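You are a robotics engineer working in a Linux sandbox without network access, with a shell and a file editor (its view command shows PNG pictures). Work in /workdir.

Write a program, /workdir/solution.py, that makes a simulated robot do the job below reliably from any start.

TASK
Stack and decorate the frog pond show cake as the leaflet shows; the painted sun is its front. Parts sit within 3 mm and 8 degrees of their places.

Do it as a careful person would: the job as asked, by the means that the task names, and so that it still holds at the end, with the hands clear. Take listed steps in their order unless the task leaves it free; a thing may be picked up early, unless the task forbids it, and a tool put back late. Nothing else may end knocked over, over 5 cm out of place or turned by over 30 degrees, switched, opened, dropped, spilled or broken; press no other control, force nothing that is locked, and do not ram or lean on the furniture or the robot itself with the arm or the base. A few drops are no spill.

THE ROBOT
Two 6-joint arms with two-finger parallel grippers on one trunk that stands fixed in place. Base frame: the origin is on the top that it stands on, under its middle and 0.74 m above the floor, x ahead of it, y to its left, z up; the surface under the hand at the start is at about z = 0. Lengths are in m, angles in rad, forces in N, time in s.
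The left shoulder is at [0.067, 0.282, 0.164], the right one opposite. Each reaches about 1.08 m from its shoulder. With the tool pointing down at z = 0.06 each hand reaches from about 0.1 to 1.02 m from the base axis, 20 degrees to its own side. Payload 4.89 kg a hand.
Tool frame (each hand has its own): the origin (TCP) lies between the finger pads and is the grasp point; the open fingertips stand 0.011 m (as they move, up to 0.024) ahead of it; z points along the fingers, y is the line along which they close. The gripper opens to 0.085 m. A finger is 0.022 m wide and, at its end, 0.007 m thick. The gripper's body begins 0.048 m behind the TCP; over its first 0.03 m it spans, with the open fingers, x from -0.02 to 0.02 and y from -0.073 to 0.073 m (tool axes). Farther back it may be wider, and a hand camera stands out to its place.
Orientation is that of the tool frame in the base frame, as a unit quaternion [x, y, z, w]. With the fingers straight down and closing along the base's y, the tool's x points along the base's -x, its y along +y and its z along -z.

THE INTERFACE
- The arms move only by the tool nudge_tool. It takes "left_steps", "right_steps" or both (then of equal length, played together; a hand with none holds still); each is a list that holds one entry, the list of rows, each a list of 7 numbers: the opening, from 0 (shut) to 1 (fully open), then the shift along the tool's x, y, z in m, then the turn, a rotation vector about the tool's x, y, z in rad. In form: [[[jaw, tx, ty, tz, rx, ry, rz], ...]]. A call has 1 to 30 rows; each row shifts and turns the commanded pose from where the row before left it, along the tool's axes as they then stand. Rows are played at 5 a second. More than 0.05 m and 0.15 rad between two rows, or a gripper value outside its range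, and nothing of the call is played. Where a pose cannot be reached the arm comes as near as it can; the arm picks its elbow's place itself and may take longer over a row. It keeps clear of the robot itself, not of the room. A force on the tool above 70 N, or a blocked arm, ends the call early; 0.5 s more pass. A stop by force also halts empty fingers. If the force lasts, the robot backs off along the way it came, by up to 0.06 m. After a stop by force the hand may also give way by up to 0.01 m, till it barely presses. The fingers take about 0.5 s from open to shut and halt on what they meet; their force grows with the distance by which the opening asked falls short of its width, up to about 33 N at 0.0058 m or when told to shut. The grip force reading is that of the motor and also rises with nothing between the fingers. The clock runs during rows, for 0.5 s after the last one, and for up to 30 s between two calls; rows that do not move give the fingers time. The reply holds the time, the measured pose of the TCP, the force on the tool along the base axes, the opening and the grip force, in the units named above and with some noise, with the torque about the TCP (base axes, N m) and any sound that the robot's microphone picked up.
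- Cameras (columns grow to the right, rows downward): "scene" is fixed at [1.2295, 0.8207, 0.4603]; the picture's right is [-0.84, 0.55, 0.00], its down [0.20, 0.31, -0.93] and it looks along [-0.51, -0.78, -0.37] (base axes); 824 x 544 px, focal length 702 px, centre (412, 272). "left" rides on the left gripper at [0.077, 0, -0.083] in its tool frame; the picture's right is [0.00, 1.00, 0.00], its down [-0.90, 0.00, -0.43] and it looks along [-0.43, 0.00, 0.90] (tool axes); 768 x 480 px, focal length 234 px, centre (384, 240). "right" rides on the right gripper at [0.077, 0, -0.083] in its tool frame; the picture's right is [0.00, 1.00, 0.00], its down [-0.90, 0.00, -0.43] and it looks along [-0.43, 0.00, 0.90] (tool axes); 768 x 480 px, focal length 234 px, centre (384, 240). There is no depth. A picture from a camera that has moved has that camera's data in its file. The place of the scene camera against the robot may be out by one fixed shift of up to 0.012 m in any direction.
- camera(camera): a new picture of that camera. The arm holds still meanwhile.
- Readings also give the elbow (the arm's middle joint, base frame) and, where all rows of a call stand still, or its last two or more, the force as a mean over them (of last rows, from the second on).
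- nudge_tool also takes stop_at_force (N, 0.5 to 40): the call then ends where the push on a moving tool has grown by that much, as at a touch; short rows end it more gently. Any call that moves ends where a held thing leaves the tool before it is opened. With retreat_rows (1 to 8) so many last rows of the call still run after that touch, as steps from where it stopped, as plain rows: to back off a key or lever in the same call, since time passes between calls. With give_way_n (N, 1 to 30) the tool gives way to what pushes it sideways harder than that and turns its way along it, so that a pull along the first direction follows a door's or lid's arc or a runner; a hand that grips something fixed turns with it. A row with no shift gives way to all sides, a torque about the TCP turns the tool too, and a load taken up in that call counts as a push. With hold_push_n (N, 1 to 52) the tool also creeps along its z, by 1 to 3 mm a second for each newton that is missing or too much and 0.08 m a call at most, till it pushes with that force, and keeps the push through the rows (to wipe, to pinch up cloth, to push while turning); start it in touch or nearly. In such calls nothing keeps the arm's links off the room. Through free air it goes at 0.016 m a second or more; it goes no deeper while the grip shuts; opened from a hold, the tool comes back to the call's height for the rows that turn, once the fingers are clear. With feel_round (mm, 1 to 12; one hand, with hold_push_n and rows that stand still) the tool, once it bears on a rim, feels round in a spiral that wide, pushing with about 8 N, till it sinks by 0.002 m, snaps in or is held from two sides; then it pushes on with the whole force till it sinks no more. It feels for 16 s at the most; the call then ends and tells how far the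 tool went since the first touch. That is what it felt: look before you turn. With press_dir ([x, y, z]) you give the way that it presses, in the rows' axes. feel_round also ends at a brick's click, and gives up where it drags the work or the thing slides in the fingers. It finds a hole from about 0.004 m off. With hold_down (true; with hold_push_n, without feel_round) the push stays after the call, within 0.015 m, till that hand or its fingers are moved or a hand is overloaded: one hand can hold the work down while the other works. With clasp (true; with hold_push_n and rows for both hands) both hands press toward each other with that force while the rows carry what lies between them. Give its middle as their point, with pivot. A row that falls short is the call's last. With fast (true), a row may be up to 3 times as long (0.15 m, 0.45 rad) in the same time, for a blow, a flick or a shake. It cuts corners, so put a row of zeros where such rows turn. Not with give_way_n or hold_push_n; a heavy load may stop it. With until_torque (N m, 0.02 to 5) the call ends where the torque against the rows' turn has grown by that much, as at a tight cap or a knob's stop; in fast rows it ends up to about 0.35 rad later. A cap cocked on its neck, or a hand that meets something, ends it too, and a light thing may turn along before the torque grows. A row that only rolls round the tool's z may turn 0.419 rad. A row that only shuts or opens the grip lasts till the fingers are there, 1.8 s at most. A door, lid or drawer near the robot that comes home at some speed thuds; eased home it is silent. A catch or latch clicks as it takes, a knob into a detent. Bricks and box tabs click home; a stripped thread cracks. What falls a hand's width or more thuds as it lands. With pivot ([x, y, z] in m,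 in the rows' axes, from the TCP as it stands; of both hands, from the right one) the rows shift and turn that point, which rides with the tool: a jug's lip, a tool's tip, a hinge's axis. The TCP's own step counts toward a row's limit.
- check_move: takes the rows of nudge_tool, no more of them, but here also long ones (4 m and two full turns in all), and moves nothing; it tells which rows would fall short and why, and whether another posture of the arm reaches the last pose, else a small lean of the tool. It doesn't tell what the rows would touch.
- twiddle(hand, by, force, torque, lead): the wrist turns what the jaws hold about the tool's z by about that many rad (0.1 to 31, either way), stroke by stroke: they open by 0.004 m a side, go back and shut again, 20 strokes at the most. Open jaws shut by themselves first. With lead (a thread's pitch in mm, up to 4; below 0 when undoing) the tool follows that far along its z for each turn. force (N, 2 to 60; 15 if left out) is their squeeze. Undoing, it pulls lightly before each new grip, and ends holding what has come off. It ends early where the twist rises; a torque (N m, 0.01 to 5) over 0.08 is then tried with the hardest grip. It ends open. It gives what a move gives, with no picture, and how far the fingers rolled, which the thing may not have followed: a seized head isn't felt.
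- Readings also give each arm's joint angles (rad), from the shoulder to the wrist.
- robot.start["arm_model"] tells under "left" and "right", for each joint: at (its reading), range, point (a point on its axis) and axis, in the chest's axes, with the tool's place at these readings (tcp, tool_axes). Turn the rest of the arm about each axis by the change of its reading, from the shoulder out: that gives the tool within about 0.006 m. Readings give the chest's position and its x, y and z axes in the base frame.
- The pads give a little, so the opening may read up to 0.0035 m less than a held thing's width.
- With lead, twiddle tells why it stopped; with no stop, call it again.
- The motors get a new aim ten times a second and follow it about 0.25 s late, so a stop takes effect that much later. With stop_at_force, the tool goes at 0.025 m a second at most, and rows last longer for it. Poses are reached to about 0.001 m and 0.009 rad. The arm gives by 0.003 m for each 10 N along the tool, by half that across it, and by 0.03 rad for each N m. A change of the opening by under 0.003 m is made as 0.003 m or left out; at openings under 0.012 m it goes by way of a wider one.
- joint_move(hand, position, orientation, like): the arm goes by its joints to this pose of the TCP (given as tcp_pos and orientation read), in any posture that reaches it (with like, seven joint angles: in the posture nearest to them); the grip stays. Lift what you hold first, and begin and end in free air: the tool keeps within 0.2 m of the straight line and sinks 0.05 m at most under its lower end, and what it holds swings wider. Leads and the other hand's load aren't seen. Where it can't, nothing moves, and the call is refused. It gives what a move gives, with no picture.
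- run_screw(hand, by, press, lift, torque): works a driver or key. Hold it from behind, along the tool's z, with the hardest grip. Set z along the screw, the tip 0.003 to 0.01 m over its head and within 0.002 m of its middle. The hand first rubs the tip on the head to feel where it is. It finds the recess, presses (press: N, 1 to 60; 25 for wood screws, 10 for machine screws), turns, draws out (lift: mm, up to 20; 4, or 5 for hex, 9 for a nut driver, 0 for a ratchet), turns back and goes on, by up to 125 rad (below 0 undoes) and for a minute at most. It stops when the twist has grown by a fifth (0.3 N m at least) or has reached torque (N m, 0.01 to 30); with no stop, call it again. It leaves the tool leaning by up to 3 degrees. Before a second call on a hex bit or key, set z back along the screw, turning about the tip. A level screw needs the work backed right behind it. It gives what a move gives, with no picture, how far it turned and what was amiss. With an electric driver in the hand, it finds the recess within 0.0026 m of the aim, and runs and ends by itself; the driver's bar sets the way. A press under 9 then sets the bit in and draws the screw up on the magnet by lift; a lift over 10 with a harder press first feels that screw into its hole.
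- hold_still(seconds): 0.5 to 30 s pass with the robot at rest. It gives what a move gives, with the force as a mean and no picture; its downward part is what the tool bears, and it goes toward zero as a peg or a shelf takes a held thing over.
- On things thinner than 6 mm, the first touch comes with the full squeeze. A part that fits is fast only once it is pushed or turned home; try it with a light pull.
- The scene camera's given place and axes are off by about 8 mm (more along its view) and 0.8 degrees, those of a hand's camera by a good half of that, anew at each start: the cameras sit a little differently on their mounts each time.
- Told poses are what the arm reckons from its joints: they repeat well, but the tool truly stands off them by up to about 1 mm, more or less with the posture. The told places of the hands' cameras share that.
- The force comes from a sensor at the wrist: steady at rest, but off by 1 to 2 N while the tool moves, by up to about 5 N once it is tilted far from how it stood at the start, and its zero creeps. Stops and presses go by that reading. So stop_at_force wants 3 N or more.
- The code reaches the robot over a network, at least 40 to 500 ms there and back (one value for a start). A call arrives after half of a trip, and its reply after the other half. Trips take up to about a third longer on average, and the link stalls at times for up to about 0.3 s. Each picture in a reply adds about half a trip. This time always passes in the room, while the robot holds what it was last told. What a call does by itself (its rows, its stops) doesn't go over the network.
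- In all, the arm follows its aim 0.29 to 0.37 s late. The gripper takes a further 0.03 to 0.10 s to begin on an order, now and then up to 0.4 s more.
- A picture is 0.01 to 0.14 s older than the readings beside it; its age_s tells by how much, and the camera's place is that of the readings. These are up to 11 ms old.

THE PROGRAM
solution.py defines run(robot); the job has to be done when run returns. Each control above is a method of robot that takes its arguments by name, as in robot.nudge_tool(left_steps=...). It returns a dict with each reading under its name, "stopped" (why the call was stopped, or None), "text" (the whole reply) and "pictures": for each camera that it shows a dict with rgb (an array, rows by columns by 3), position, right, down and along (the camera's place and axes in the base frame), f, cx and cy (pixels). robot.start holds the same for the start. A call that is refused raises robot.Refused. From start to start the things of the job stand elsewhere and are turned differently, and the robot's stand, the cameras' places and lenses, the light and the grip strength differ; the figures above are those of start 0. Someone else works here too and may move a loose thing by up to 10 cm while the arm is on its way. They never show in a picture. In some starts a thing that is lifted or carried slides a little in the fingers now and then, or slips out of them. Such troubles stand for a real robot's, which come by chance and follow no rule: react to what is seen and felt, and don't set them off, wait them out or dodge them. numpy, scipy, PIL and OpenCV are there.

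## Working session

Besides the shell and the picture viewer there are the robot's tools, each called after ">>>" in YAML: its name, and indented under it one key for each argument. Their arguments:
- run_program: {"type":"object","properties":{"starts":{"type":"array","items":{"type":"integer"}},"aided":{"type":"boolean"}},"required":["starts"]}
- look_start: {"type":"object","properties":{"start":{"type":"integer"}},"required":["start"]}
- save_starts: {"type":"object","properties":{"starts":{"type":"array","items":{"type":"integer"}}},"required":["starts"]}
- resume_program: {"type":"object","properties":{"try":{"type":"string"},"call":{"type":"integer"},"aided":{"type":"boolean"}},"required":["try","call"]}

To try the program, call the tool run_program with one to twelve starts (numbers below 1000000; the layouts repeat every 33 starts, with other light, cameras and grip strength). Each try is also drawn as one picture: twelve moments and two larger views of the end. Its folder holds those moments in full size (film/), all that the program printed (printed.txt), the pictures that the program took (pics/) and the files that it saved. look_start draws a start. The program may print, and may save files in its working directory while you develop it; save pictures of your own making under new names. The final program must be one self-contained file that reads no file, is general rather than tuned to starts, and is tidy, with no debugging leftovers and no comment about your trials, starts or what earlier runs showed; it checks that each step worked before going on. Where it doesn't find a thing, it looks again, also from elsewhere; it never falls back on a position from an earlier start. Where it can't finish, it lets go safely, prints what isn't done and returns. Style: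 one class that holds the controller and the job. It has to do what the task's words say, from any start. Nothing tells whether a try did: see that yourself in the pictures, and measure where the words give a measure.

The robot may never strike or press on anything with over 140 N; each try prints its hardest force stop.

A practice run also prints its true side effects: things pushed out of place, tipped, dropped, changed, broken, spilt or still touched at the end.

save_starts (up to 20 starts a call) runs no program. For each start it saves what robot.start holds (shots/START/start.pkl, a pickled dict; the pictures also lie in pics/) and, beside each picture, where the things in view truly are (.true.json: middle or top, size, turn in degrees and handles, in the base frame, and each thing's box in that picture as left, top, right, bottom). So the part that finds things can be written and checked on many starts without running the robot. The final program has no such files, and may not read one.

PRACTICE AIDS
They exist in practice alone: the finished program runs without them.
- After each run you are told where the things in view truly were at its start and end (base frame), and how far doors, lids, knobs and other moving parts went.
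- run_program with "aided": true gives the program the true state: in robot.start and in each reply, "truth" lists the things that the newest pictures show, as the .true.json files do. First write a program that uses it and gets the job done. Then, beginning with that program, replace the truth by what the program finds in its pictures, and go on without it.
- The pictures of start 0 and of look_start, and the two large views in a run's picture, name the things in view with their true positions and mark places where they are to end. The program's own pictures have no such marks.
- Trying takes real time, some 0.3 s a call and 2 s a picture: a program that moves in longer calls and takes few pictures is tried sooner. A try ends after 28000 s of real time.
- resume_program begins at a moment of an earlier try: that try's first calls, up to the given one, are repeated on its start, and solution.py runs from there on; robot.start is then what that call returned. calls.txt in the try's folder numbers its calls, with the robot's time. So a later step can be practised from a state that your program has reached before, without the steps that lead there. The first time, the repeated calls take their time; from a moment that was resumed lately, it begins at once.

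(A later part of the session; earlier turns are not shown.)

```bash
cd /workdir/dev; cat src/40_vision.py src/50_parts.py
```

```text
# ---------------------------------------------------------------- pictures

def chroma_of(rgb):
    image = rgb.astype(np.float32) + 4
    return np.dstack([np.log(image[..., 0] / image[..., 1]), np.log(image[..., 2] / image[..., 1]),
                      image[..., 1]])


def tint_of(rgb):
    """The colour of the pink table in a picture."""
    colour = chroma_of(cv2.blur(rgb, (5, 5))[::3, ::3]).reshape(-1, 3)
    pink = (np.abs(colour[:, 0] - 0.24) < 0.16) & (np.abs(colour[:, 1]) < 0.18) & (colour[:, 2] > 90)
    return np.median(colour[pink], 0) if pink.sum() > 300 else np.array([0.2, 0.0, 170.0])


def view_of(picture):
    """A picture with its camera, and its colours taken against the table's."""
    left, _, right = np.linalg.svd(np.column_stack([picture[axis] for axis in ("right", "down", "along")]))
    frame = pose(picture["position"], left @ right)
    tint, colour = tint_of(picture["rgb"]), chroma_of(picture["rgb"])
    colour[..., :2] -= tint[:2]
    colour[..., 2] /= tint[2]
    return Record(told=frame, frame=frame, f=picture["f"], centre=np.array([picture["cx"], picture["cy"]]) - 0.5,
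                  colour=colour, free=np.ones(colour.shape[:2], np.uint8),
                  unclipped=(picture["rgb"][..., 0] < 252).astype(np.uint8))


def matte(colour, name):
    """How far each pixel is of a colour, from 0 to 1."""
    *limits, soft = COLOURS[name]
    result = np.ones(colour.shape[:-1], np.float32)
    for channel, (low, high) in enumerate(limits):
        inside = np.minimum(colour[..., channel] - low, high - colour[..., channel])
        result *= np.clip(inside / soft + 0.5, 0, 1)
    return result


def project(view, points):
    local = (points - view.frame[:3, 3]) @ view.frame[:3, :3]
    return view.centre + view.f * local[..., :2] / np.maximum(local[..., 2:], 0.01)


def sight(view, pixel):
    """The direction in which a pixel looks."""
    return unit(view.frame[:3, :3] @ np.append((pixel - view.centre) / view.f, 1))


def shows(view, point, reach=0.0):
    """Whether a point, or one within reach of it, lies in the picture and clear of the gripper."""
    points = point + reach * np.array([(0, 0, 0), (1, 0, 0), (-1, 0, 0), (0, 1, 0), (0, -1, 0)]) @ view.frame[:3, :3].T
    return ndimage.map_coordinates(view.free, project(view, points)[:, ::-1].T, order=0).any()


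def paint(image, pixels, value):
    """Fill the convex hull of some pixel positions."""
    hull = cv2.convexHull((np.clip(pixels, -30000, 30000) * 8).round().astype(np.int32))
    cv2.fillConvexPoly(image, hull, value, cv2.LINE_8, 3)


def plan_view(view, frame, half, step):
    """A view resampled on a frame's xy plane: colours, where they are valid, and the points."""
    xs, ys = (np.arange(-size, size + step / 2, step) for size in half)
    points = carry(frame, np.dstack([*np.meshgrid(xs, ys), np.zeros((len(ys), len(xs)))]))
    pixels = project(view, points).astype(np.float32)
    colour = cv2.remap(view.colour, pixels, None, cv2.INTER_LINEAR)
    return colour, cv2.remap(view.free, pixels, None, cv2.INTER_NEAREST) > 0, points


def opened(mask, size):
    disc = cv2.getStructuringElement(cv2.MORPH_ELLIPSE, (size, size))
    return cv2.morphologyEx(mask.astype(np.uint8), cv2.MORPH_OPEN, disc) > 0


def regions(mask):
    """The connected regions of a mask, largest first."""
    labels, count = ndimage.label(mask)
    sizes = np.bincount(labels.ravel(), minlength=count + 1)[1:]
    return (labels == 1 + index for index in np.argsort(-sizes))


def rectangle(points):
    """Least rectangle round points on a level: its frame, with x the long way, and half sizes."""
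    (x, y), sizes, degrees = cv2.minAreaRect(points[:, :2].astype(np.float32) / MM)
    yaw = np.radians(degrees) + (np.pi / 2 if sizes[0] < sizes[1] else 0)
    return pose((x * MM, y * MM, points[0, 2]), turn(Z * yaw)), np.sort(sizes)[::-1] * MM / 2


def find_hole(view, frame, hole, search):
    """The pixel at the middle of a dark hole that is expected at a place in a frame, or None."""
    *place, bore = hole
    size, step = bore + search + 2 * MM, 0.3 * MM
    colour, valid, points = plan_view(view, frame @ pose(place), (size, size), step)
    bright = colour[..., 2]
    if not valid.all():
        return None
    ground = np.percentile(bright, 75)
    best = None
    for region in regions(bright < 0.66 * ground):
        share = region.sum() * step ** 2 / (np.pi * bore ** 2)
        if share < 0.45:
            break
        wide = cv2.dilate(region.astype(np.uint8), np.ones((9, 9))) > 0
        rim = (cv2.dilate(wide.astype(np.uint8), np.ones((3, 3))) > 0) & ~wide
        spread = np.linalg.eigvalsh(np.cov(np.argwhere(region).T))
        touches = region[[0, -1]].any() or region[:, [0, -1]].any()
        if share > 1.5 or touches or spread[1] > 1.5 * spread[0] or bright[rim].min() < 0.72 * ground:
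            continue
        weight = wide * np.clip((0.84 - bright / np.median(bright[rim])) / 0.3, 0, 1)
        middle = np.tensordot(weight, points, 2) / weight.sum()
        off = np.linalg.norm(middle - carry(frame, place))
        if best is None or off < best[0]:
            best = off, middle
    return None if best is None else project(view, best[1])


def moved_level(frame, change):
    """A frame shifted by three numbers and turned about the vertical by a fourth."""
    return pose(frame[:3, 3] + change[:3], turn(Z * change[3]) @ frame[:3, :3])


def spot_holes(views, frame, holes, search):
    """The holes of a pattern that views show, each as (view, point in the pattern, pixel)."""
    found = [(view, np.array(hole[:3]), find_hole(view, frame, hole, search))
             for view in views for hole in holes]
    return [item for item in found if item[2] is not None]


def hole_misses(found, frame):
    return np.concatenate([project(view, carry(frame, point)) - pixel for view, point, pixel in found])


def fit_holes(views, frame, holes, searches=(0.004, 0.002), leeway=(0.05, 0.05, 0.02, 0.5)):
    """Fit a level pattern of holes to views: its frame and the holes that agree with it."""
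    start, found = frame, []
    for search in searches:
        found = spot_holes(views, frame, holes, search)
        if not found:
            return start, []
        fit = least_squares(
            lambda amounts: np.append(hole_misses(found, moved_level(start, amounts * leeway)), 0.2 * amounts),
            np.zeros(4), loss="soft_l1", f_scale=0.5)
        frame = moved_level(start, fit.x * leeway)
    return frame, [item for item in found if np.linalg.norm(hole_misses([item], frame)) < 1.5]


def fit_mount(found, frame):
    """A camera's error on its mount, a pattern's frame and the miss, from holes seen in several views."""
    def misses(change):
        for view, _, _ in found:
            view.frame = view.told @ pose(change[4:7], turn(change[7:]))
        return np.append(hole_misses(found, moved_level(frame, change)), 30 * change[4:])

    change = np.zeros(10)
    for scale in (3, 0.3):
        change = least_squares(misses, change, loss="cauchy", f_scale=scale, x_scale=0.001).x
    return pose(change[4:7], turn(change[7:])), moved_level(frame, change), np.percentile(np.abs(misses(change)), 80)


def find_cake(view):
    """The cake's rough frame from the colours of its top, or None."""
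    step = 0.003
    colour, valid, points = plan_view(view, pose((0.75, 0, CAKE_TOP)), (0.4, 0.45), step)
    top = (matte(colour, "pond") > 0.5) & valid
    size = 2 * int(0.09 / step) + 1
    disc = cv2.getStructuringElement(cv2.MORPH_ELLIPSE, (size, size)).astype(np.float32)
    cover, water = (cv2.filter2D(mask.astype(np.float32), -1, disc / disc.sum(), borderType=cv2.BORDER_CONSTANT)
                    for mask in (top, top & (matte(colour, "teal") > 0.5)))
    cover *= water > 0.6 * water.max()
    if cover.max() < 0.25:
        return None
    middle = points[np.unravel_index(cover.argmax(), cover.shape)]
    inside = np.linalg.norm(points - middle, axis=-1) < CAKE_RADIUS
    bank = opened(top & inside & (colour[..., 1] < -0.17) & (colour[..., 0] > -0.5), 3)
    if not bank.any():
        return None
    back = points[next(regions(bank))].mean(0) - middle
    return pose(middle, turn(Z * (np.arctan2(back[1], back[0]) - np.pi / 2)))


def cake_in(view, yaw=None, holes=CAKE_HOLES):
    """The cake's frame by the holes in one view, and those holes; its turn may be given roughly."""
    frame = find_cake(view)
    if frame is None:
        return None, []
    yaws = heading(frame) + np.radians((0, -10, 10, -20, 20, -30, 30, -40, 40)) if yaw is None else [yaw]
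    return max((fit_holes([view], pose(frame[:3, 3], turn(Z * yaw)), holes, (0.009, 0.003)) for yaw in yaws),
               key=lambda fit: len(fit[1]))


def table_plan(views, name, height=0.0, step=0.003):
    """Where views show a colour on a level, where they show anything, and the points."""
    votes = seen = 0
    for view in views:
        colour, valid, points = plan_view(view, pose((0.7, 0, height)), (0.55, 0.9), step)
        votes, seen = votes + valid * matte(colour, name), seen + valid
    return votes / np.maximum(seen, 1), seen > 0, points


def find_table(views):
    """The table's frame, with x along it toward the left, and its half sizes; or None."""
    share, _, points = table_plan(views, "table")
    region = next(regions(opened(share > 0.4, 5)), None)
    if region is None:
        return None
    frame, half = rectangle(points[region])
    return (frame if frame[1, 0] > 0 else frame @ pose(rotation=turn(Z * np.pi))), half


def find_leaflet(view, table, half, cake):
    """The frame at the middle of the leaflet's foot, with x toward the reader, and its doubt; or None."""
    colour, valid, points = plan_view(view, pose(cake[:3, 3] * (1, 1, 0) - 0.27 * X), (0.16, 0.4), 0.002)
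    on_table = np.abs(carry(inverse(table), points)[..., 0]) < half[0] - 0.02
    off_cake = np.linalg.norm((points - cake[:3, 3])[..., :2], axis=-1) > 0.135
    paper = valid & on_table & off_cake & (matte(colour, "table") < 0.5)
    plain = ndimage.binary_fill_holes(paper & (np.abs(colour[..., 1]) < 0.2))
    region = next(regions(ndimage.binary_opening(plain, np.ones((11, 11)))), None)
    if region is None:
        return None
    columns = np.flatnonzero(region.any(1))
    front = np.array([points[row, np.flatnonzero(region[row])[-1], :2] for row in columns])
    best = np.zeros(len(front), bool)
    for first in range(0, len(front) - 60, 8):
        along = unit(front[first + 60] - front[first])
        near = np.abs((front - front[first]) @ (along[1], -along[0])) < 0.003
        best = max(best, near, key=np.sum)
    if best.sum() < 100:
        return None
    foot = front[best]
    slope, offset = np.polyfit(foot[:, 1], foot[:, 0], 1)
    doubt = abs(np.ptp(foot[:, 1]) * np.hypot(1, slope) - LEAFLET_SIZE[0]) / 2
    y = (foot[:, 1].min() + foot[:, 1].max()) / 2
    return Record(frame=pose((offset + slope * y, y, 0), turn(-Z * np.arctan(slope))), doubt=doubt) if doubt < 0.05 else None


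def find_board(views, board):
    """The frame in the top of a wooden board, or None."""
    share, _, points = table_plan(views, "wood", board.height)
    for region in regions(opened(ndimage.binary_closing(share > 0.5, iterations=2), 5)):
        frame, half = rectangle(points[region])
        if np.abs(half - board.half).max() < 0.015:
            fits = [fit_holes(views, frame @ pose(rotation=turn(Z * yaw)), board.holes, (0.008, 0.003))
                    for yaw in (0, np.pi)]
            fitted, found = max(fits, key=lambda fit: len(fit[1]))
            return fitted if len(found) >= 4 else frame
    return None


# ---------------------------------------------------------------- finding parts

WINDOW, FINE = 64, 3


def lens(view):
    return np.array([[view.f, 0, view.centre[0]], [0, view.f, view.centre[1]], [0, 0, 1]])


def telling(view, shape, step, colours, bodies, middle=None):
    """Per colour, the pixels (every `step`th) where known solids neither show it nor hide `middle`."""
    origin = view.frame[:3, 3]
    rows, columns = np.mgrid[step // 2:shape[0]:step, step // 2:shape[1]:step]
    rays = np.column_stack([columns.ravel(), rows.ravel(), np.ones(rows.size)])
    rays = rays @ (view.frame[:3, :3] @ np.linalg.inv(lens(view))).T
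    rays /= np.linalg.norm(rays, axis=1, keepdims=True)
    depth = np.full(len(rays), np.inf)
    tells = np.tile([colour in ("green", "magenta", "crimson") for colour in colours], (len(rays), 1))
    for body in bodies:
        way = body.frame[:3, 3] - origin
        near = np.flatnonzero(way @ way - (rays @ way) ** 2 < (body.reach + 0.004) ** 2)
        if not len(near):
            continue
        distance = entry(body, origin, rays[near], 2 * MM)
        first = distance < depth[near]
        hides = middle is not None and np.diff(
            distance_to(body, np.array([middle, middle + MM * unit(origin - middle)])))[0] < 0
        depth[near[first]] = distance[first]
        tells[near[first]] = [not hides and colour not in body.colours for colour in colours]
    return tells.reshape(*rows.shape, len(colours))


def shrunk(image):
    return cv2.resize(image, (WINDOW, WINDOW), interpolation=cv2.INTER_AREA).reshape(WINDOW, WINDOW, -1)


def window_on(view, middle, radius, colours, bodies):
    """A close-up from a view round a point: its camera, its colour mattes and where they count."""
    size, way = WINDOW * FINE, middle - view.frame[:3, 3]
    window = Record(frame=pose(view.frame[:3, 3], swing(view.frame[:3, 2], way) @ view.frame[:3, :3]),
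                    f=size / 2 * np.linalg.norm(way) / radius, centre=np.full(2, (size - 1) / 2),
                    colours=colours)
    warp = lens(view) @ view.frame[:3, :3].T @ window.frame[:3, :3] @ np.linalg.inv(lens(window))
    colour, free, unclipped = (
        cv2.warpPerspective(image, warp, (size, size), flags=cv2.INTER_LINEAR | cv2.WARP_INVERSE_MAP)
        for image in (view.colour, view.free, view.unclipped))
    window.seen = shrunk(np.dstack([matte(colour, name) for name in colours]))
    sound = shrunk(np.dstack([free & unclipped if name in ("white", "rose", "magenta") else free for name in colours]))
    window.counts = (telling(window, (size, size), FINE, colours, bodies, middle) & (sound > 0)).astype(np.float32)
    return window


def windows_on(views, middle, radius, colours, bodies, most=4):
    """Close-ups round a point from the nearest views that show it."""
    views = [view for view in views if shows(view, middle, reach=radius / 3)]
    views.sort(key=lambda view: np.linalg.norm(view.frame[:3, 3] - middle))
    return [window_on(view, middle, radius + 8 * MM, colours, bodies) for view in views[:most]]


def drawn(window, part_kind, frame, floor):
    """The mattes that a part would show in a window; what lies below `floor` is hidden."""
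    image = np.zeros((WINDOW * FINE, WINDOW * FINE, len(window.colours)), np.uint8)
    points = carry(frame, part_kind.points)
    points[:, 2] = np.maximum(points[:, 2], floor)
    pixels = project(window, points)
    distances = np.linalg.norm(carry(frame, part_kind.middles) - window.frame[:3, 3], axis=1)
    for index in np.argsort(-distances):
        _, colour, share = part_kind.shapes[index]
        paint(image, pixels[part_kind.spans[index]], [255 * share * (name == colour) for name in window.colours])
    return shrunk(image) * np.float32(1 / 255)


def likeness(windows, part_kind, frame, floor=-1.0):
    """How well a part explains the windows (0 to 1), and how many views' worth of it can be judged."""
    common = either = judged = 0.0
    for window in windows:
        model = drawn(window, part_kind, frame, floor)
        near = cv2.dilate(model.max(2), np.ones((9, 9)))[..., None] > 0.3
        common += (np.minimum(model, window.seen) * window.counts).sum()
        either += (np.maximum(model, window.seen * near) * window.counts).sum()
        judged += (model * window.counts).sum() / max(model.sum(), 1)
    return common / max(either, 1), judged


def freedom(shifts=(), turns=()):
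    """Ways for a part to move, as rows of shift and turn; each is given as (direction, leeway)."""
    return np.array([np.append(axis * leeway, (0, 0, 0)) for axis, leeway in shifts]
                    + [np.append((0, 0, 0), axis * leeway) for axis, leeway in turns])


def fit_part(windows, part_kind, frame, ways, floor=-1.0, blurs=(3, 3, 2, 2, 1.2, 1.2, 1.2), pivot=None):
    """Move a part's frame in the given ways until its drawing matches the windows."""
    pivot = carry(frame, part_kind.middle) if pivot is None else pivot
    probes = 0.6 * MM / (np.linalg.norm(ways[:, :3], axis=1)
                         + np.linalg.norm(ways[:, 3:], axis=1) * part_kind.radius / 2)

    def moved(amounts):
        change = amounts @ ways
        return pose(pivot + change[:3], turn(change[3:])) @ pose(-pivot) @ frame

    def misfit(amounts, blur):
        trial = moved(amounts)
        return np.concatenate([
            cv2.GaussianBlur((drawn(window, part_kind, trial, floor) - window.seen) * window.counts,
                             (0, 0), blur).ravel() for window in windows])

    amounts = np.zeros(len(ways))
    for blur in blurs:
        here = misfit(amounts, blur)
        slopes = np.array([(misfit(amounts + step, blur) - misfit(amounts - step, blur)) / (2 * step.sum())
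                           for step in np.diag(probes)])
        curvature = slopes @ slopes.T + np.eye(len(ways))
        step = np.linalg.solve(curvature, -slopes @ here - amounts)
        step /= max(1, np.abs(step / probes).max() / (4 * blur))
        amounts = min((amounts + step * size for size in (0.4, 1, 2)),
                      key=lambda trial: (misfit(trial, blur) ** 2).sum() + trial @ trial)
    return moved(amounts)


def any_way(part_kind, frame, shift=0.02, rise=0.02, tilt=0.5):
    first, second, axis = frame[:3, :3].T
    turns = [(Z, 0.5), (unit(np.cross(axis, Z)), tilt)] if abs(axis[2]) < 0.9 else [(first, tilt), (second, tilt)]
    return freedom([(X, shift), (Y, shift), (Z, rise)], turns + [(axis, 0.5)] * (not part_kind.round))


def lowest(part_kind, frame):
    """The height at which a part touches what it rests on."""
    points = part_kind.balls[:, :3] if abs(frame[2, 2]) > 0.9 or abs(frame[2, 2]) < 0.1 else part_kind.points
    return carry(frame, points)[:, 2].min()


def attitudes(part_kind):
    """The ways in which a part may have come to rest."""
    spins = [np.eye(3)] if part_kind.round else [turn(Z * spin) for spin in np.arange(8) * np.pi / 4]
    return spins + [turn(Z * yaw) @ turn(Y * np.radians(tilt)) @ spin for tilt in part_kind.lying
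                    for yaw in np.arange(1 if tilt == 180 else 8) * np.pi / 4 for spin in spins]


def recognise(views, point, kinds, bodies, ground, again=True):
    """The kind and frame of the part that best explains the views round a point, and how well."""
    colours = tuple(dict.fromkeys(colour for part_kind in kinds for colour in part_kind.colours))
    witnesses = windows_on(views, point, max(part_kind.radius for part_kind in kinds) * 1.2, colours, bodies, 6)
    windows = witnesses[:3]
    if not windows:
        return None
    floor, ray = ground(point), unit(point - windows[0].frame[:3, 3])
    results = []
    for part_kind in kinds:
        def resting(rotation, depth=0.0):
            frame = pose(point - part_kind.seen_at * rotation[:, 2], rotation)
            return shifted(frame, ray * (floor - depth - lowest(part_kind, frame)) / min(ray[2], -0.4))

        guesses = [resting(rotation) for rotation in attitudes(part_kind)]
        guesses += [resting(guess[:3, :3], part_kind.peg) for guess in guesses if floor > 0.02 and guess[2, 2] > 0.99]
        guesses.sort(key=lambda guess: -likeness(windows, part_kind, guess, floor)[0] - 0.3 * (abs(guess[2, 2]) > 0.99))
        for guess in guesses[:6 if part_kind.round else 16]:
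            ways = any_way(part_kind, guess, rise=0.002, tilt=0.1)
            frame = fit_part(windows, part_kind, guess, ways, floor, (3, 3, 2, 1.2))
            score, judged = likeness(witnesses, part_kind, frame, floor)
            score = score * min(judged / 0.6, 1) + min(part_kind.doubt / 2, 0.1) * (frame[2, 2] > 0.98)
            results.append(Record(kind=part_kind, frame=frame, score=score))
    best = max(results, key=lambda result: result.score)
    centre = carry(best.frame, Z * best.kind.seen_at)
    if again and best.score > 0.3 and (abs(ground(centre) - floor) > 0.004 or np.linalg.norm(centre - point) > 0.012):
        return recognise(views, centre, kinds, bodies, ground, again=False)
    return best


def blobs(views, colour, bodies):
    """Points where a colour shows that known solids do not explain, the surest first."""
    masks = []
    for view in views:
        tells = telling(view, view.free.shape, 3, (colour, "table"), bodies).all(2).astype(np.uint8)
        tells = cv2.erode(cv2.resize(tells, view.free.shape[::-1], interpolation=cv2.INTER_NEAREST), np.ones((3, 3)))
        masks.append(((tells & view.free) > 0, opened(matte(view.colour, colour) * view.unclipped > 0.5, 3)))
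    heights = np.arange(0.004, 0.1, 0.003)
    found = []
    for view, (tells, shown) in zip(views, masks):
        _, _, stats, centres = cv2.connectedComponentsWithStats((tells & shown).astype(np.uint8))
        for area, centre in zip(stats[1:, 4], centres[1:]):
            ray = sight(view, centre)
            if ray[2] > -0.35:
                continue
            reach = min(view.frame[2, 3] / -ray[2], *(entry(body, view.frame[:3, 3], ray[None], 0)[0] for body in bodies))
            distances = reach + heights / ray[2]
            size = area * (distances[5] / view.f) ** 2 * (ray @ view.frame[:3, 2]) ** 3
            if size < 50 * MM ** 2:
                continue
            points = view.frame[:3, 3] + np.outer(distances, ray)
            votes = -0.6 * heights - 2.0 * np.abs(heights - 0.025)
            for other, (other_tells, other_shown) in zip(views, masks):
                if other is not view:
                    pixels = project(other, points)[:, ::-1].T
                    counts, agrees = (ndimage.map_coordinates(mask.view(np.uint8), pixels, order=0)
                                      for mask in (other_tells, other_shown))
                    votes = votes + counts * (1.5 * agrees - 0.5)
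            votes = ndimage.gaussian_filter1d(votes, 1.5, mode="nearest")
            found.append((votes.max() + size / 0.0005, points[votes.argmax()]))
    return [point for weight, point in sorted(found, key=lambda item: -item[0]) if weight > -0.2]
```

```bash
cd /workdir/dev; cat src/60_motion.py src/70_survey.py
```

```text
# ---------------------------------------------------------------- the controller

GOOD_PLAN = 3.5


class Setback(Exception):
    """A step did not work out."""


class CakeBuilder:
    """Drives both arms through the leaflet's steps."""

    def __init__(self, robot):
        self.robot = robot
        self.reading = robot.start
        self.opening = {hand: OPEN for hand in HANDS}
        self.mount = {hand: np.eye(4) for hand in HANDS}
        self.offset = {hand: np.zeros(3) for hand in HANDS}
        self.held = {hand: None for hand in HANDS}
        self.cake = self.table = self.leaflet = None
        self.boards, self.parts = [], []
        self.marks = CAKE_HOLES
        self.last_seen = self.picked_at = None
        self.unseen = 0

    # ------------------------------------------------------------ readings

    def tool(self, hand):
        return pose(self.reading[hand + "_tcp_pos"] + self.offset[hand],
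                    Rotation.from_quat(self.reading[hand + "_orientation"]).as_matrix())

    def gap(self, hand):
        return self.reading[hand + "_finger_gap"]

    def force(self, hand):
        return np.array(self.reading.get(hand + "_mean force", self.reading[hand + "_force"]))

    def look(self, hand):
        """A new view from a hand's camera, with the gripper masked out."""
        view = view_of(self.robot.camera(camera=hand)["pictures"][hand])
        view.told = shifted(view.told, self.offset[hand])
        view.frame = view.told @ self.mount[hand]
        for block in gripper_blocks(self.gap(hand))[:9]:
            paint(view.free, project(view, carry(self.tool(hand), block_points(block, False))), 0)
        view.free = cv2.erode(view.free, np.ones((5, 5)))
        return view

    # ------------------------------------------------------------ the model of the table

    def barriers(self):
        """The wall at the table's right end, and the leaflet with its stand."""
        if self.leaflet is None:
            return []
        foot, width, height = self.leaflet.frame, LEAFLET_SIZE[0] / 2 + self.leaflet.doubt, LEAFLET_SIZE[1] / 2
        sheet = foot @ pose(rotation=turn(-Y * LEAFLET_LEAN)) @ pose((0, 0, height))
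        return [solid(self.table.frame @ pose((-self.table.half[0] - 0.1, 0, 0.5)), (0.1, 1.2, 1.0), ALL_COLOURS),
                solid(sheet, (0.004, width, height), ALL_COLOURS),
                solid(foot @ pose((-0.098, 0, 0)), (0.098, width, 0.004), ALL_COLOURS),
                solid(foot @ pose((-0.135, 0, 0.075)), (0.045, 0.135, 0.075), ALL_COLOURS)]

    def supports(self):
        """The table, the cake and the boards, each with the colours it may be mistaken for."""
        if self.leaflet is None:
            return []

        def slab(frame, half, top, thickness, colours=(), at=(0, 0)):
            return solid(frame @ pose((*at, top - thickness / 2)), (*half, thickness / 2), colours)

        cake = self.cake.frame
        bodies = [slab(self.table.frame, self.table.half - 0.014, 0, 0.1),
                  slab(cake, [DRUM_RADIUS], 0.01 - CAKE_TOP, 0.01, ("white", "teal")),
                  slab(cake, [CAKE_RADIUS + 0.002], -0.0004, CAKE_TOP, ALL_COLOURS),
                  slab(cake, [CAKE_RADIUS - 0.008], -0.0002, 0.02, ("teal",))]
        bodies += [slab(cake, [radius], 0, 0.02, ("green", "yellow", "teal"), (x, y)) for x, y, _, radius in BANK]
        for board in self.boards:
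            bodies += [slab(board.frame, board.half, -0.0002, board.frame[2, 3], ("brown", "yellow")),
                       slab(board.frame, np.subtract(board.half, 0.004), 0, 0.02, ("yellow",))]
        return bodies

    def bodies(self, *without):
        """All solids but those of the parts named and of the parts in hand."""
        left_out = [id(part) for part in (*without, *self.held.values())]
        return self.barriers() + self.supports() + [
            body for part in self.parts if id(part) not in left_out for body in hull_of(part.kind, part.frame)]

    def ground(self, point):
        """The height of the table, board, drum, cake or stacked tier under a point."""
        bodies = self.supports() + [body for part in self.parts if part.placed and not part.kind.bore
                                    for body in hull_of(part.kind, part.frame)]
        start = point + Z * 0.02
        return max(0.0, start[2] - min(entry(body, start, -Z[None], 0)[0] for body in bodies))

    def ground_of(self, part):
        return self.ground(carry(part.frame, Z * part.kind.seen_at))

    def hand_balls(self, opening, part_kind=None, in_hand=None):
        balls = gripper_balls(round(opening / MM))
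        return np.vstack([balls, balls_at(in_hand, part_kind.balls)]) if part_kind else balls

    def present_balls(self, hand):
        """The gripper as it is, with what it holds, in the tool's frame."""
        part = self.held[hand]
        return self.hand_balls(self.gap(hand), *((part.kind, part.in_hand) if part else ()))

    def crowding(self, hand, tools, balls, bodies, least=1.5 * MM):
        """A cost for how near the hand and arm come to solids in some poses; infinite if too near."""
        cost = 0.0
        for tool in tools:
            joints = joints_for(hand, tool)
            if joints is None:
                return np.inf
            near_hand = clearances(balls_at(tool, balls), bodies, least + 0.010)
            if near_hand.min() < least:
                return np.inf
            near_arm = clearances(arm_at(hand, joints)[1], bodies, 0.05)
            if near_arm.min() < ARM_CLEARANCE:
                return np.inf
            cost = max(cost, ((1 - near_hand / (least + 0.010)) ** 2).sum() + ((1 - near_arm / 0.05) ** 2).sum()
                       + strain(hand, joints))
        return cost

    # ------------------------------------------------------------ moving

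    def play(self, hand, poses, still=2, **options):
        """Move the tool through poses, then stand for some rows; returns why it stopped, if it did."""
        poses = list(poses)
        while True:
            here, rows = self.tool(hand), []
            while poses and len(rows) < 30 - still:
                steps = line(here, poses[0]) or [here]
                change, here = inverse(here) @ steps[0], steps[0]
                rows.append([*change[:3, 3], *turn_of(change[:3, :3])])
                if len(steps) == 1:
                    poses.pop(0)
            rows += [[0] * 6] * (0 if poses else still)
            jaw = min(self.opening[hand] / OPEN, 1)
            try:
                self.reading = self.robot.nudge_tool(
                    **{hand + "_steps": [[[float(value) for value in (jaw, *row)] for row in rows]]}, **options)
            except self.robot.Refused as refusal:
                raise Setback(f"a move was refused: {refusal}") from refusal
            if self.reading["stopped"] or not poses:
                return self.reading["stopped"]

    def move(self, hand, poses, **options):
        """Like play, where nothing is to be touched."""
        stopped = self.play(hand, poses, **options)
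        if stopped:
            raise Setback(f"the {hand} hand was stopped: {stopped}")

    def shift(self, hand, way, step=0.012, **options):
        self.move(hand, line(self.tool(hand), shifted(self.tool(hand), way), step), **options)

    def settle(self, hand, goal, tolerance=0.25 * MM):
        """Go straight to a pose near by, and take out what is left of the error."""
        for _ in range(3):
            error = inverse(self.tool(hand)) @ goal
            if np.linalg.norm(error[:3, 3]) < tolerance and np.linalg.norm(turn_of(error[:3, :3])) < 25 * tolerance:
                break
            self.move(hand, line(self.tool(hand), goal, 0.015))

    def set_opening(self, hand, opening):
        self.opening[hand] = opening
        self.move(hand, [], still=4)

    def room_for(self, hand):
        """A function from an arm's posture to its tool's pose and the room round its hand and round its arm."""
        other = OTHER[hand]
        bodies = self.bodies() + arm_solids(other, joints_for(other, self.tool(other), slack=True))
        balls = self.present_balls(hand)

        def room(joints):
            tool, arm = arm_at(hand, joints)
            return tool, np.array([clearances(balls_at(tool, balls), bodies, 0.03).min(),
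                                   clearances(arm, bodies, 0.03).min()])

        return room

    def route(self, hand, origin, goal):
        """The lowest clear way between two poses, as a list of poses; None if there is none."""
        start, end, room = joints_for(hand, origin, slack=True), joints_for(hand, goal), self.room_for(hand)
        if start is None or end is None:
            return None
        ends = [room(start), room(end)]
        short = np.linalg.norm((ends[0][0] - ends[1][0])[:2, 3]) < 0.1
        for wanted in (0.028, ARM_CLEARANCE):
            for height in (0.0, 0.1, 0.16, 0.21, 0.26, 0.32, 0.38, 0.45)[2 * (not short):]:
                way = []
                for joints in joint_path([start, raised(hand, start, height), raised(hand, end, height), end]):
                    tool, free = room(joints)
                    needed = np.min([np.full(2, wanted)] + [
                        had + 0.15 * np.linalg.norm((tool - at)[:3, 3]) for at, had in ends], axis=0)
                    if (free < needed - MM).any() or not within_limits(joints, slack=True):
                        break
                    way.append(tool)
                else:
                    return thinned(ends[0][0], way[:-1] + [goal])
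        return None

    def exits(self, hand, tool):
        """A pose, and some in more open air that a clear straight way joins to it."""
        yield tool
        room, back = self.room_for(hand), -tool[:3, 2]
        needed = np.minimum(room(joints_for(hand, tool, slack=True))[1] - MM, (0.004, ARM_CLEARANCE))
        for distance in (0.1, 0.18):
            for way in (Z, back, back + Z, *(2 * Z + side for side in (X, -X, Y, -Y))):
                end = shifted(tool, unit(way) * distance)
                postures = (joints_for(hand, step) for step in line(tool, end, 0.008))
                if all(joints is not None and (room(joints)[1] >= needed).all() for joints in postures):
                    yield end
                    break

    def way_to(self, hand, goal):
        """Poses that lead clear to a goal, by stops in the open where there is no direct route; or None."""
        here = self.tool(hand)
        if joints_for(hand, goal) is None or joints_for(hand, here, slack=True) is None:
            return None
        for stops in ([out, *stop, into] for stop in ([], [self.parking(hand)])
                      for out in self.exits(hand, here) for into in self.exits(hand, goal)):
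            legs = [self.route(hand, *leg) for leg in zip(stops, stops[1:])]
            if all(legs):
                return line(here, stops[0], 0.02) + sum(legs, []) + line(stops[-1], goal, 0.02)
        return None

    def follow(self, hand, goal):
        way = self.way_to(hand, goal)
        if way is None:
            raise Setback(f"the {hand} hand has no clear way")
        self.move(hand, way)
        if np.linalg.norm((self.tool(hand) - goal)[:3, 3]) > 0.01:
            raise Setback(f"the {hand} hand fell short")

    def travel(self, hand, goal):
        """Go to a pose by a clear way, with the other arm out of it."""
        other = OTHER[hand]
        if np.linalg.norm((self.tool(other) - self.parking(other))[:3, 3]) > 0.03:
            self.follow(other, self.parking(other))
        self.follow(hand, goal)

    @staticmethod
    def parking(hand):
        return pose((0.4, 0.42, 0.42) if hand == "left" else (0.37, -0.28, 0.42), pointing_down(0))

    def vantage(self, hand, point, yaws=(0, 0.5, -0.5), tilt=np.zeros(3), distance=0.2):
        """A clear pose from which a hand's camera sees a point, or None."""
        balls, bodies = self.present_balls(hand), self.bodies()
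        bearing = np.arctan2(point[1] - HANDS[hand] * 0.28, point[0])
        ray = SIGHT_PAST_LOAD if self.held[hand] else BEST_SIGHT
        for extra in (0, 0.04, 0.08, 0.14):
            for forward in (0, 0.25, 0.5):
                for yaw in yaws:
                    rotation = turn(tilt - forward * level(bearing + np.pi / 2)) @ pointing_down(bearing + yaw)
                    tool = pose(point - rotation @ (CAMERA_IN_TOOL + (distance + extra) * ray), rotation)
                    if tool[2, 3] > 0.125 and self.crowding(hand, [tool], balls, bodies, 0.02) < 1.2:
                        return tool
        return None

    def look_at(self, hand, point, **options):
        """A list with a view of a point; empty if the hand can not get one."""
        tool = self.vantage(hand, np.asarray(point, float), **options)
        if tool is None:
            return []
        self.travel(hand, tool)
        return [self.look(hand)]

    # ------------------------------------------------------------ getting to know the table

    def rough_cake(self):
        """The cake's frame from the scene camera, or else from hands raised over the table."""
        frame = find_cake(view_of(self.robot.camera(camera="scene")["pictures"]["scene"]))
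        for hand in HANDS:
            if frame is None:
                frame = find_cake(self.look(hand))
        if frame is None:
            raise Setback("the cake is not to be seen")
        return frame

    def overview(self, hand, shift):
        """A view of the whole table from above the leaflet."""
        position = self.cake.frame[:3, 3] * (1, 0, 0) + (-0.17, HANDS[hand] * 0.15, 0.41) + shift
        self.travel(hand, pose(np.maximum(position, (0.4, -1, 0)), pointing_down(0)))
        return self.look(hand)

    def find_surroundings(self, views):
        """Place the table, with the wall at its right end, and the leaflet."""
        table = find_table(views)
        leaflets = list(filter(None, (find_leaflet(view, *table, self.cake.frame) for view in views))) if table else []
        if leaflets:
            self.table = Record(frame=table[0], half=table[1])
            self.leaflet = min(leaflets, key=lambda leaflet: leaflet.doubt)

    def cake_holes_in(self, views):
        """The cake's holes in those of some views that show the cake where the latest one does."""
        fits = [fit for fit in (cake_in(view, heading(self.cake.frame)) for view in views) if len(fit[1]) >= 6]
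        if fits:
            self.cake.frame = pose((*fits[-1][0][:2, 3], CAKE_TOP), fits[-1][0][:3, :3])
        return [item for frame, found in fits if np.linalg.norm((frame - self.cake.frame)[:2, 3]) < 0.018 for item in found]

    def calibrate(self, hand, views):
        """Find a camera's error on its mount from the cake's holes; returns these and more views."""
        known = self.cake.frame[:3, 3] if any(offset.any() for offset in self.offset.values()) else None
        angles = [(0, -0.3 * Y), (1.4, 0.2 * X), (-1.4, -0.2 * X)]
        for twist, tilt in angles:
            views = views + self.look_at(hand, self.cake.frame[:3, 3], yaws=(twist,), tilt=tilt, distance=0.17)
        views = views + self.look_round(hand)
        for twist, tilt in angles + [(0, 0.1 * X), (0.7, -0.2 * Y), (-0.7, -0.2 * Y), (1.8, -0.2 * Y)]:
            found = self.cake_holes_in(views)
            turns = [heading(view.told) for view, _, _ in found]
            if len(found) >= 40 and np.ptp(np.unwrap(turns)) > 1.5:
                mount, frame, miss = fit_mount(found, self.cake.frame)
                if miss < 0.35 and np.linalg.norm(turn_of(mount[:3, :3])) < 0.04:
                    break
                for view in views:
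                    view.frame = view.told
            views = views + self.look_at(hand, self.cake.frame[:3, 3], yaws=(twist,), tilt=tilt, distance=0.17)
        else:
            raise Setback(f"the {hand} camera could not be calibrated")
        agrees = known is not None and np.linalg.norm((known - frame[:3, 3])[:2]) < 0.005
        self.offset[hand] = known - frame[:3, 3] if agrees else Z * (CAKE_TOP - frame[2, 3])
        self.mount[hand], self.cake.frame = mount, shifted(frame, self.offset[hand])
        for view in views:
            view.told = shifted(view.told, self.offset[hand])
            view.frame = view.told @ mount
        return views

    def look_round(self, hand):
        return [view for point, yaws in self.lookouts(hand)[:3] for view in self.look_at(hand, point, yaws=yaws, distance=0.27)]

    def lookouts(self, hand):
        """Points of the table for a hand to look at, with the hand's turn for each."""
        side = HANDS[hand]
        spots = [(-0.14, 0.3, 0), (0.14, 0.3, 0), (0.2, 0.1, 1.2), (-0.17, 0.1, 1.2), (0.2, 0.36, -1.2),
                 (0, 0.42, 1.2), (-0.25, 0.38, 0.8), (0, 0.18, -1.2)]
        return [(self.cake.frame[:3, 3] * (1, 0, 0) + (x, side * y, 0.02),
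                 (side * yaw, side * yaw + 0.6, side * yaw - 0.6, -side * yaw)) for x, y, yaw in spots]

    def survey(self):
        """Calibrate both cameras and find everything on the table."""
        for hand in HANDS:
            tool = self.tool(hand)
            self.move(hand, [shifted(tool, Z * (0.42 - tool[2, 3]))], still=0)
        self.cake = Record(frame=self.rough_cake())
        views, overviews = [], []
        for hand in HANDS:
            own = []
            for shift in ((0, 0, 0), (-0.06, -0.08 * HANDS[hand], 0.03), (0.06, 0.08 * HANDS[hand], 0.03)):
                own.append(self.overview(hand, shift))
                if views:
                    break
                frame, found = cake_in(own[-1])
                if len(found) >= 3:
                    self.cake.frame = pose((*frame[:2, 3], CAKE_TOP), frame[:3, :3])
                    self.find_surroundings(own)
                if self.leaflet is not None:
                    break
            else:
                raise Setback("the table or the leaflet is not to be seen")
            views, overviews = views + self.calibrate(hand, own), overviews + own
            self.find_surroundings(overviews)
        if any(self.cake_strayed(view) for view in views):
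            self.check_supports("right", self.look_at("right", self.cake.frame[:3, 3], distance=0.25))
            views = [view for view in views if not self.cake_strayed(view)]
            views += self.look_round("right") + self.look_round("left")
        spots = [(hand, *spot) for hand in HANDS for spot in self.lookouts(hand)[3:]]
        for pattern in BOARDS:
            frame = find_board(views, pattern)
            for hand, point, yaws in spots:
                if frame is None:
                    views += self.look_at(hand, point, yaws=yaws, distance=0.27)
                    frame = find_board(views[-2:], pattern)
            if frame is not None:
                self.boards.append(Record(frame=frame, half=pattern.half, height=pattern.height, holes=pattern.holes))
        self.search(spots, views)

    def missing(self):
        """The kind of each part whose place is not known."""
        return [part_kind for part_kind, count in STOCK
                for _ in range(count - sum(part.kind is part_kind for part in self.parts))]

    def search(self, spots, views):
        """Find the missing parts in some views, looking closer at doubtful ones and on at further spots."""
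        spots, checked = list(spots), []
        while True:
            self.discover(views)
            doubtful = [part for part in self.loose() if part.score < part.kind.sure and len(checked) < 8
                        and all(np.linalg.norm(carry(part.frame, part.kind.middle) - point) > 0.03 for point in checked)]
            if doubtful:
                checked.append(carry(doubtful[0].frame, doubtful[0].kind.middle))
                for yaws in ((0.9, 0.4, 0), (-0.9, -0.4, 1.6)):
                    views = views + self.look_at(self.hands_for(checked[-1])[0], checked[-1], yaws=yaws, distance=0.19)
                self.forget(doubtful[0])
            elif self.missing() and spots:
                hand, point, yaws = min(spots, key=lambda spot: spot[0] != self.side_of(self.missing()[0]))
                spots = [spot for spot in spots if spot[1] is not point]
                views = views + self.look_at(hand, point, yaws=yaws, distance=0.27)
            else:
                break
        self.unseen = len(self.missing())

    def hands_for(self, point):
        """Both hands, the one on a point's side first."""
        return sorted(HANDS, key=lambda hand: -HANDS[hand] * point[1])

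    def side_of(self, part_kind):
        """The hand on whose side a missing part is likelier: where it was last seen, or where its fellows are."""
        if self.last_seen is not None:
            return self.hands_for(self.last_seen)[0]
        return self.hands_for(sum((part.frame[:3, 3] for part in self.parts if part.kind is part_kind), np.zeros(3)))[0]

    def search_again(self):
        """Look round the place where a part was last seen, then over the whole table."""
        point = self.cake.frame[:3, 3] if self.last_seen is None else self.last_seen
        hand = self.hands_for(point)[0]
        views = [view for yaws in ((0.6, 0, 1.2), (-0.9, -1.4, -0.4))
                 for view in self.look_at(hand, point, yaws=yaws, distance=0.27)]
        self.check_supports(hand, views[-1:])
        spots = [(hand, *spot) for hand in HANDS for spot in self.lookouts(hand)]
        self.search(sorted(spots, key=lambda spot: np.linalg.norm(spot[1] - point)),
                    [view for view in views if not self.cake_strayed(view)])

    def discover(self, views):
        """Add the missing parts that these views show, the clearest first."""
        unsure = []
        for colour in dict.fromkeys(colour for part_kind in self.missing() for colour in part_kind.signs):
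            tried = []
            for point in blobs(views, colour, self.bodies()) if self.wanted(colour) else ():
                if self.wanted(colour) and self.in_the_open(point) and all(
                        np.linalg.norm(point - other) > 0.01 for other in tried):
                    tried.append(point)
                    part = recognise(views, point, self.wanted(colour), self.bodies(), self.ground)
                    if part and part.score > part.kind.sure:
                        self.adopt(part)
                    elif part and part.score > part.kind.likeness:
                        unsure.append(part)
        for part in sorted(unsure, key=lambda part: -part.score / part.kind.sure):
            self.adopt(part)

    def wanted(self, colour):
        """The missing kinds that can be spotted by a colour."""
        return list({part_kind.name: part_kind for part_kind in self.missing() if colour in part_kind.signs}.values())

    def in_the_open(self, point):
        """Whether a point lies over the table and in nothing that is known."""
        return (min(distance_to(body, point) for body in self.bodies()) > MM
                and min(distance_to(body, point) for body in self.barriers()) > 0.012
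                and (np.abs(carry(inverse(self.table.frame), point)[:2]) < self.table.half).all())

    def adopt(self, part):
        if any(part.kind is part_kind for part_kind in self.missing()) and self.in_the_open(
                carry(part.frame, Z * part.kind.seen_at)):
            self.parts.append(Record(**vars(part), placed=False, failures=dict.fromkeys(HANDS, 0)))
```

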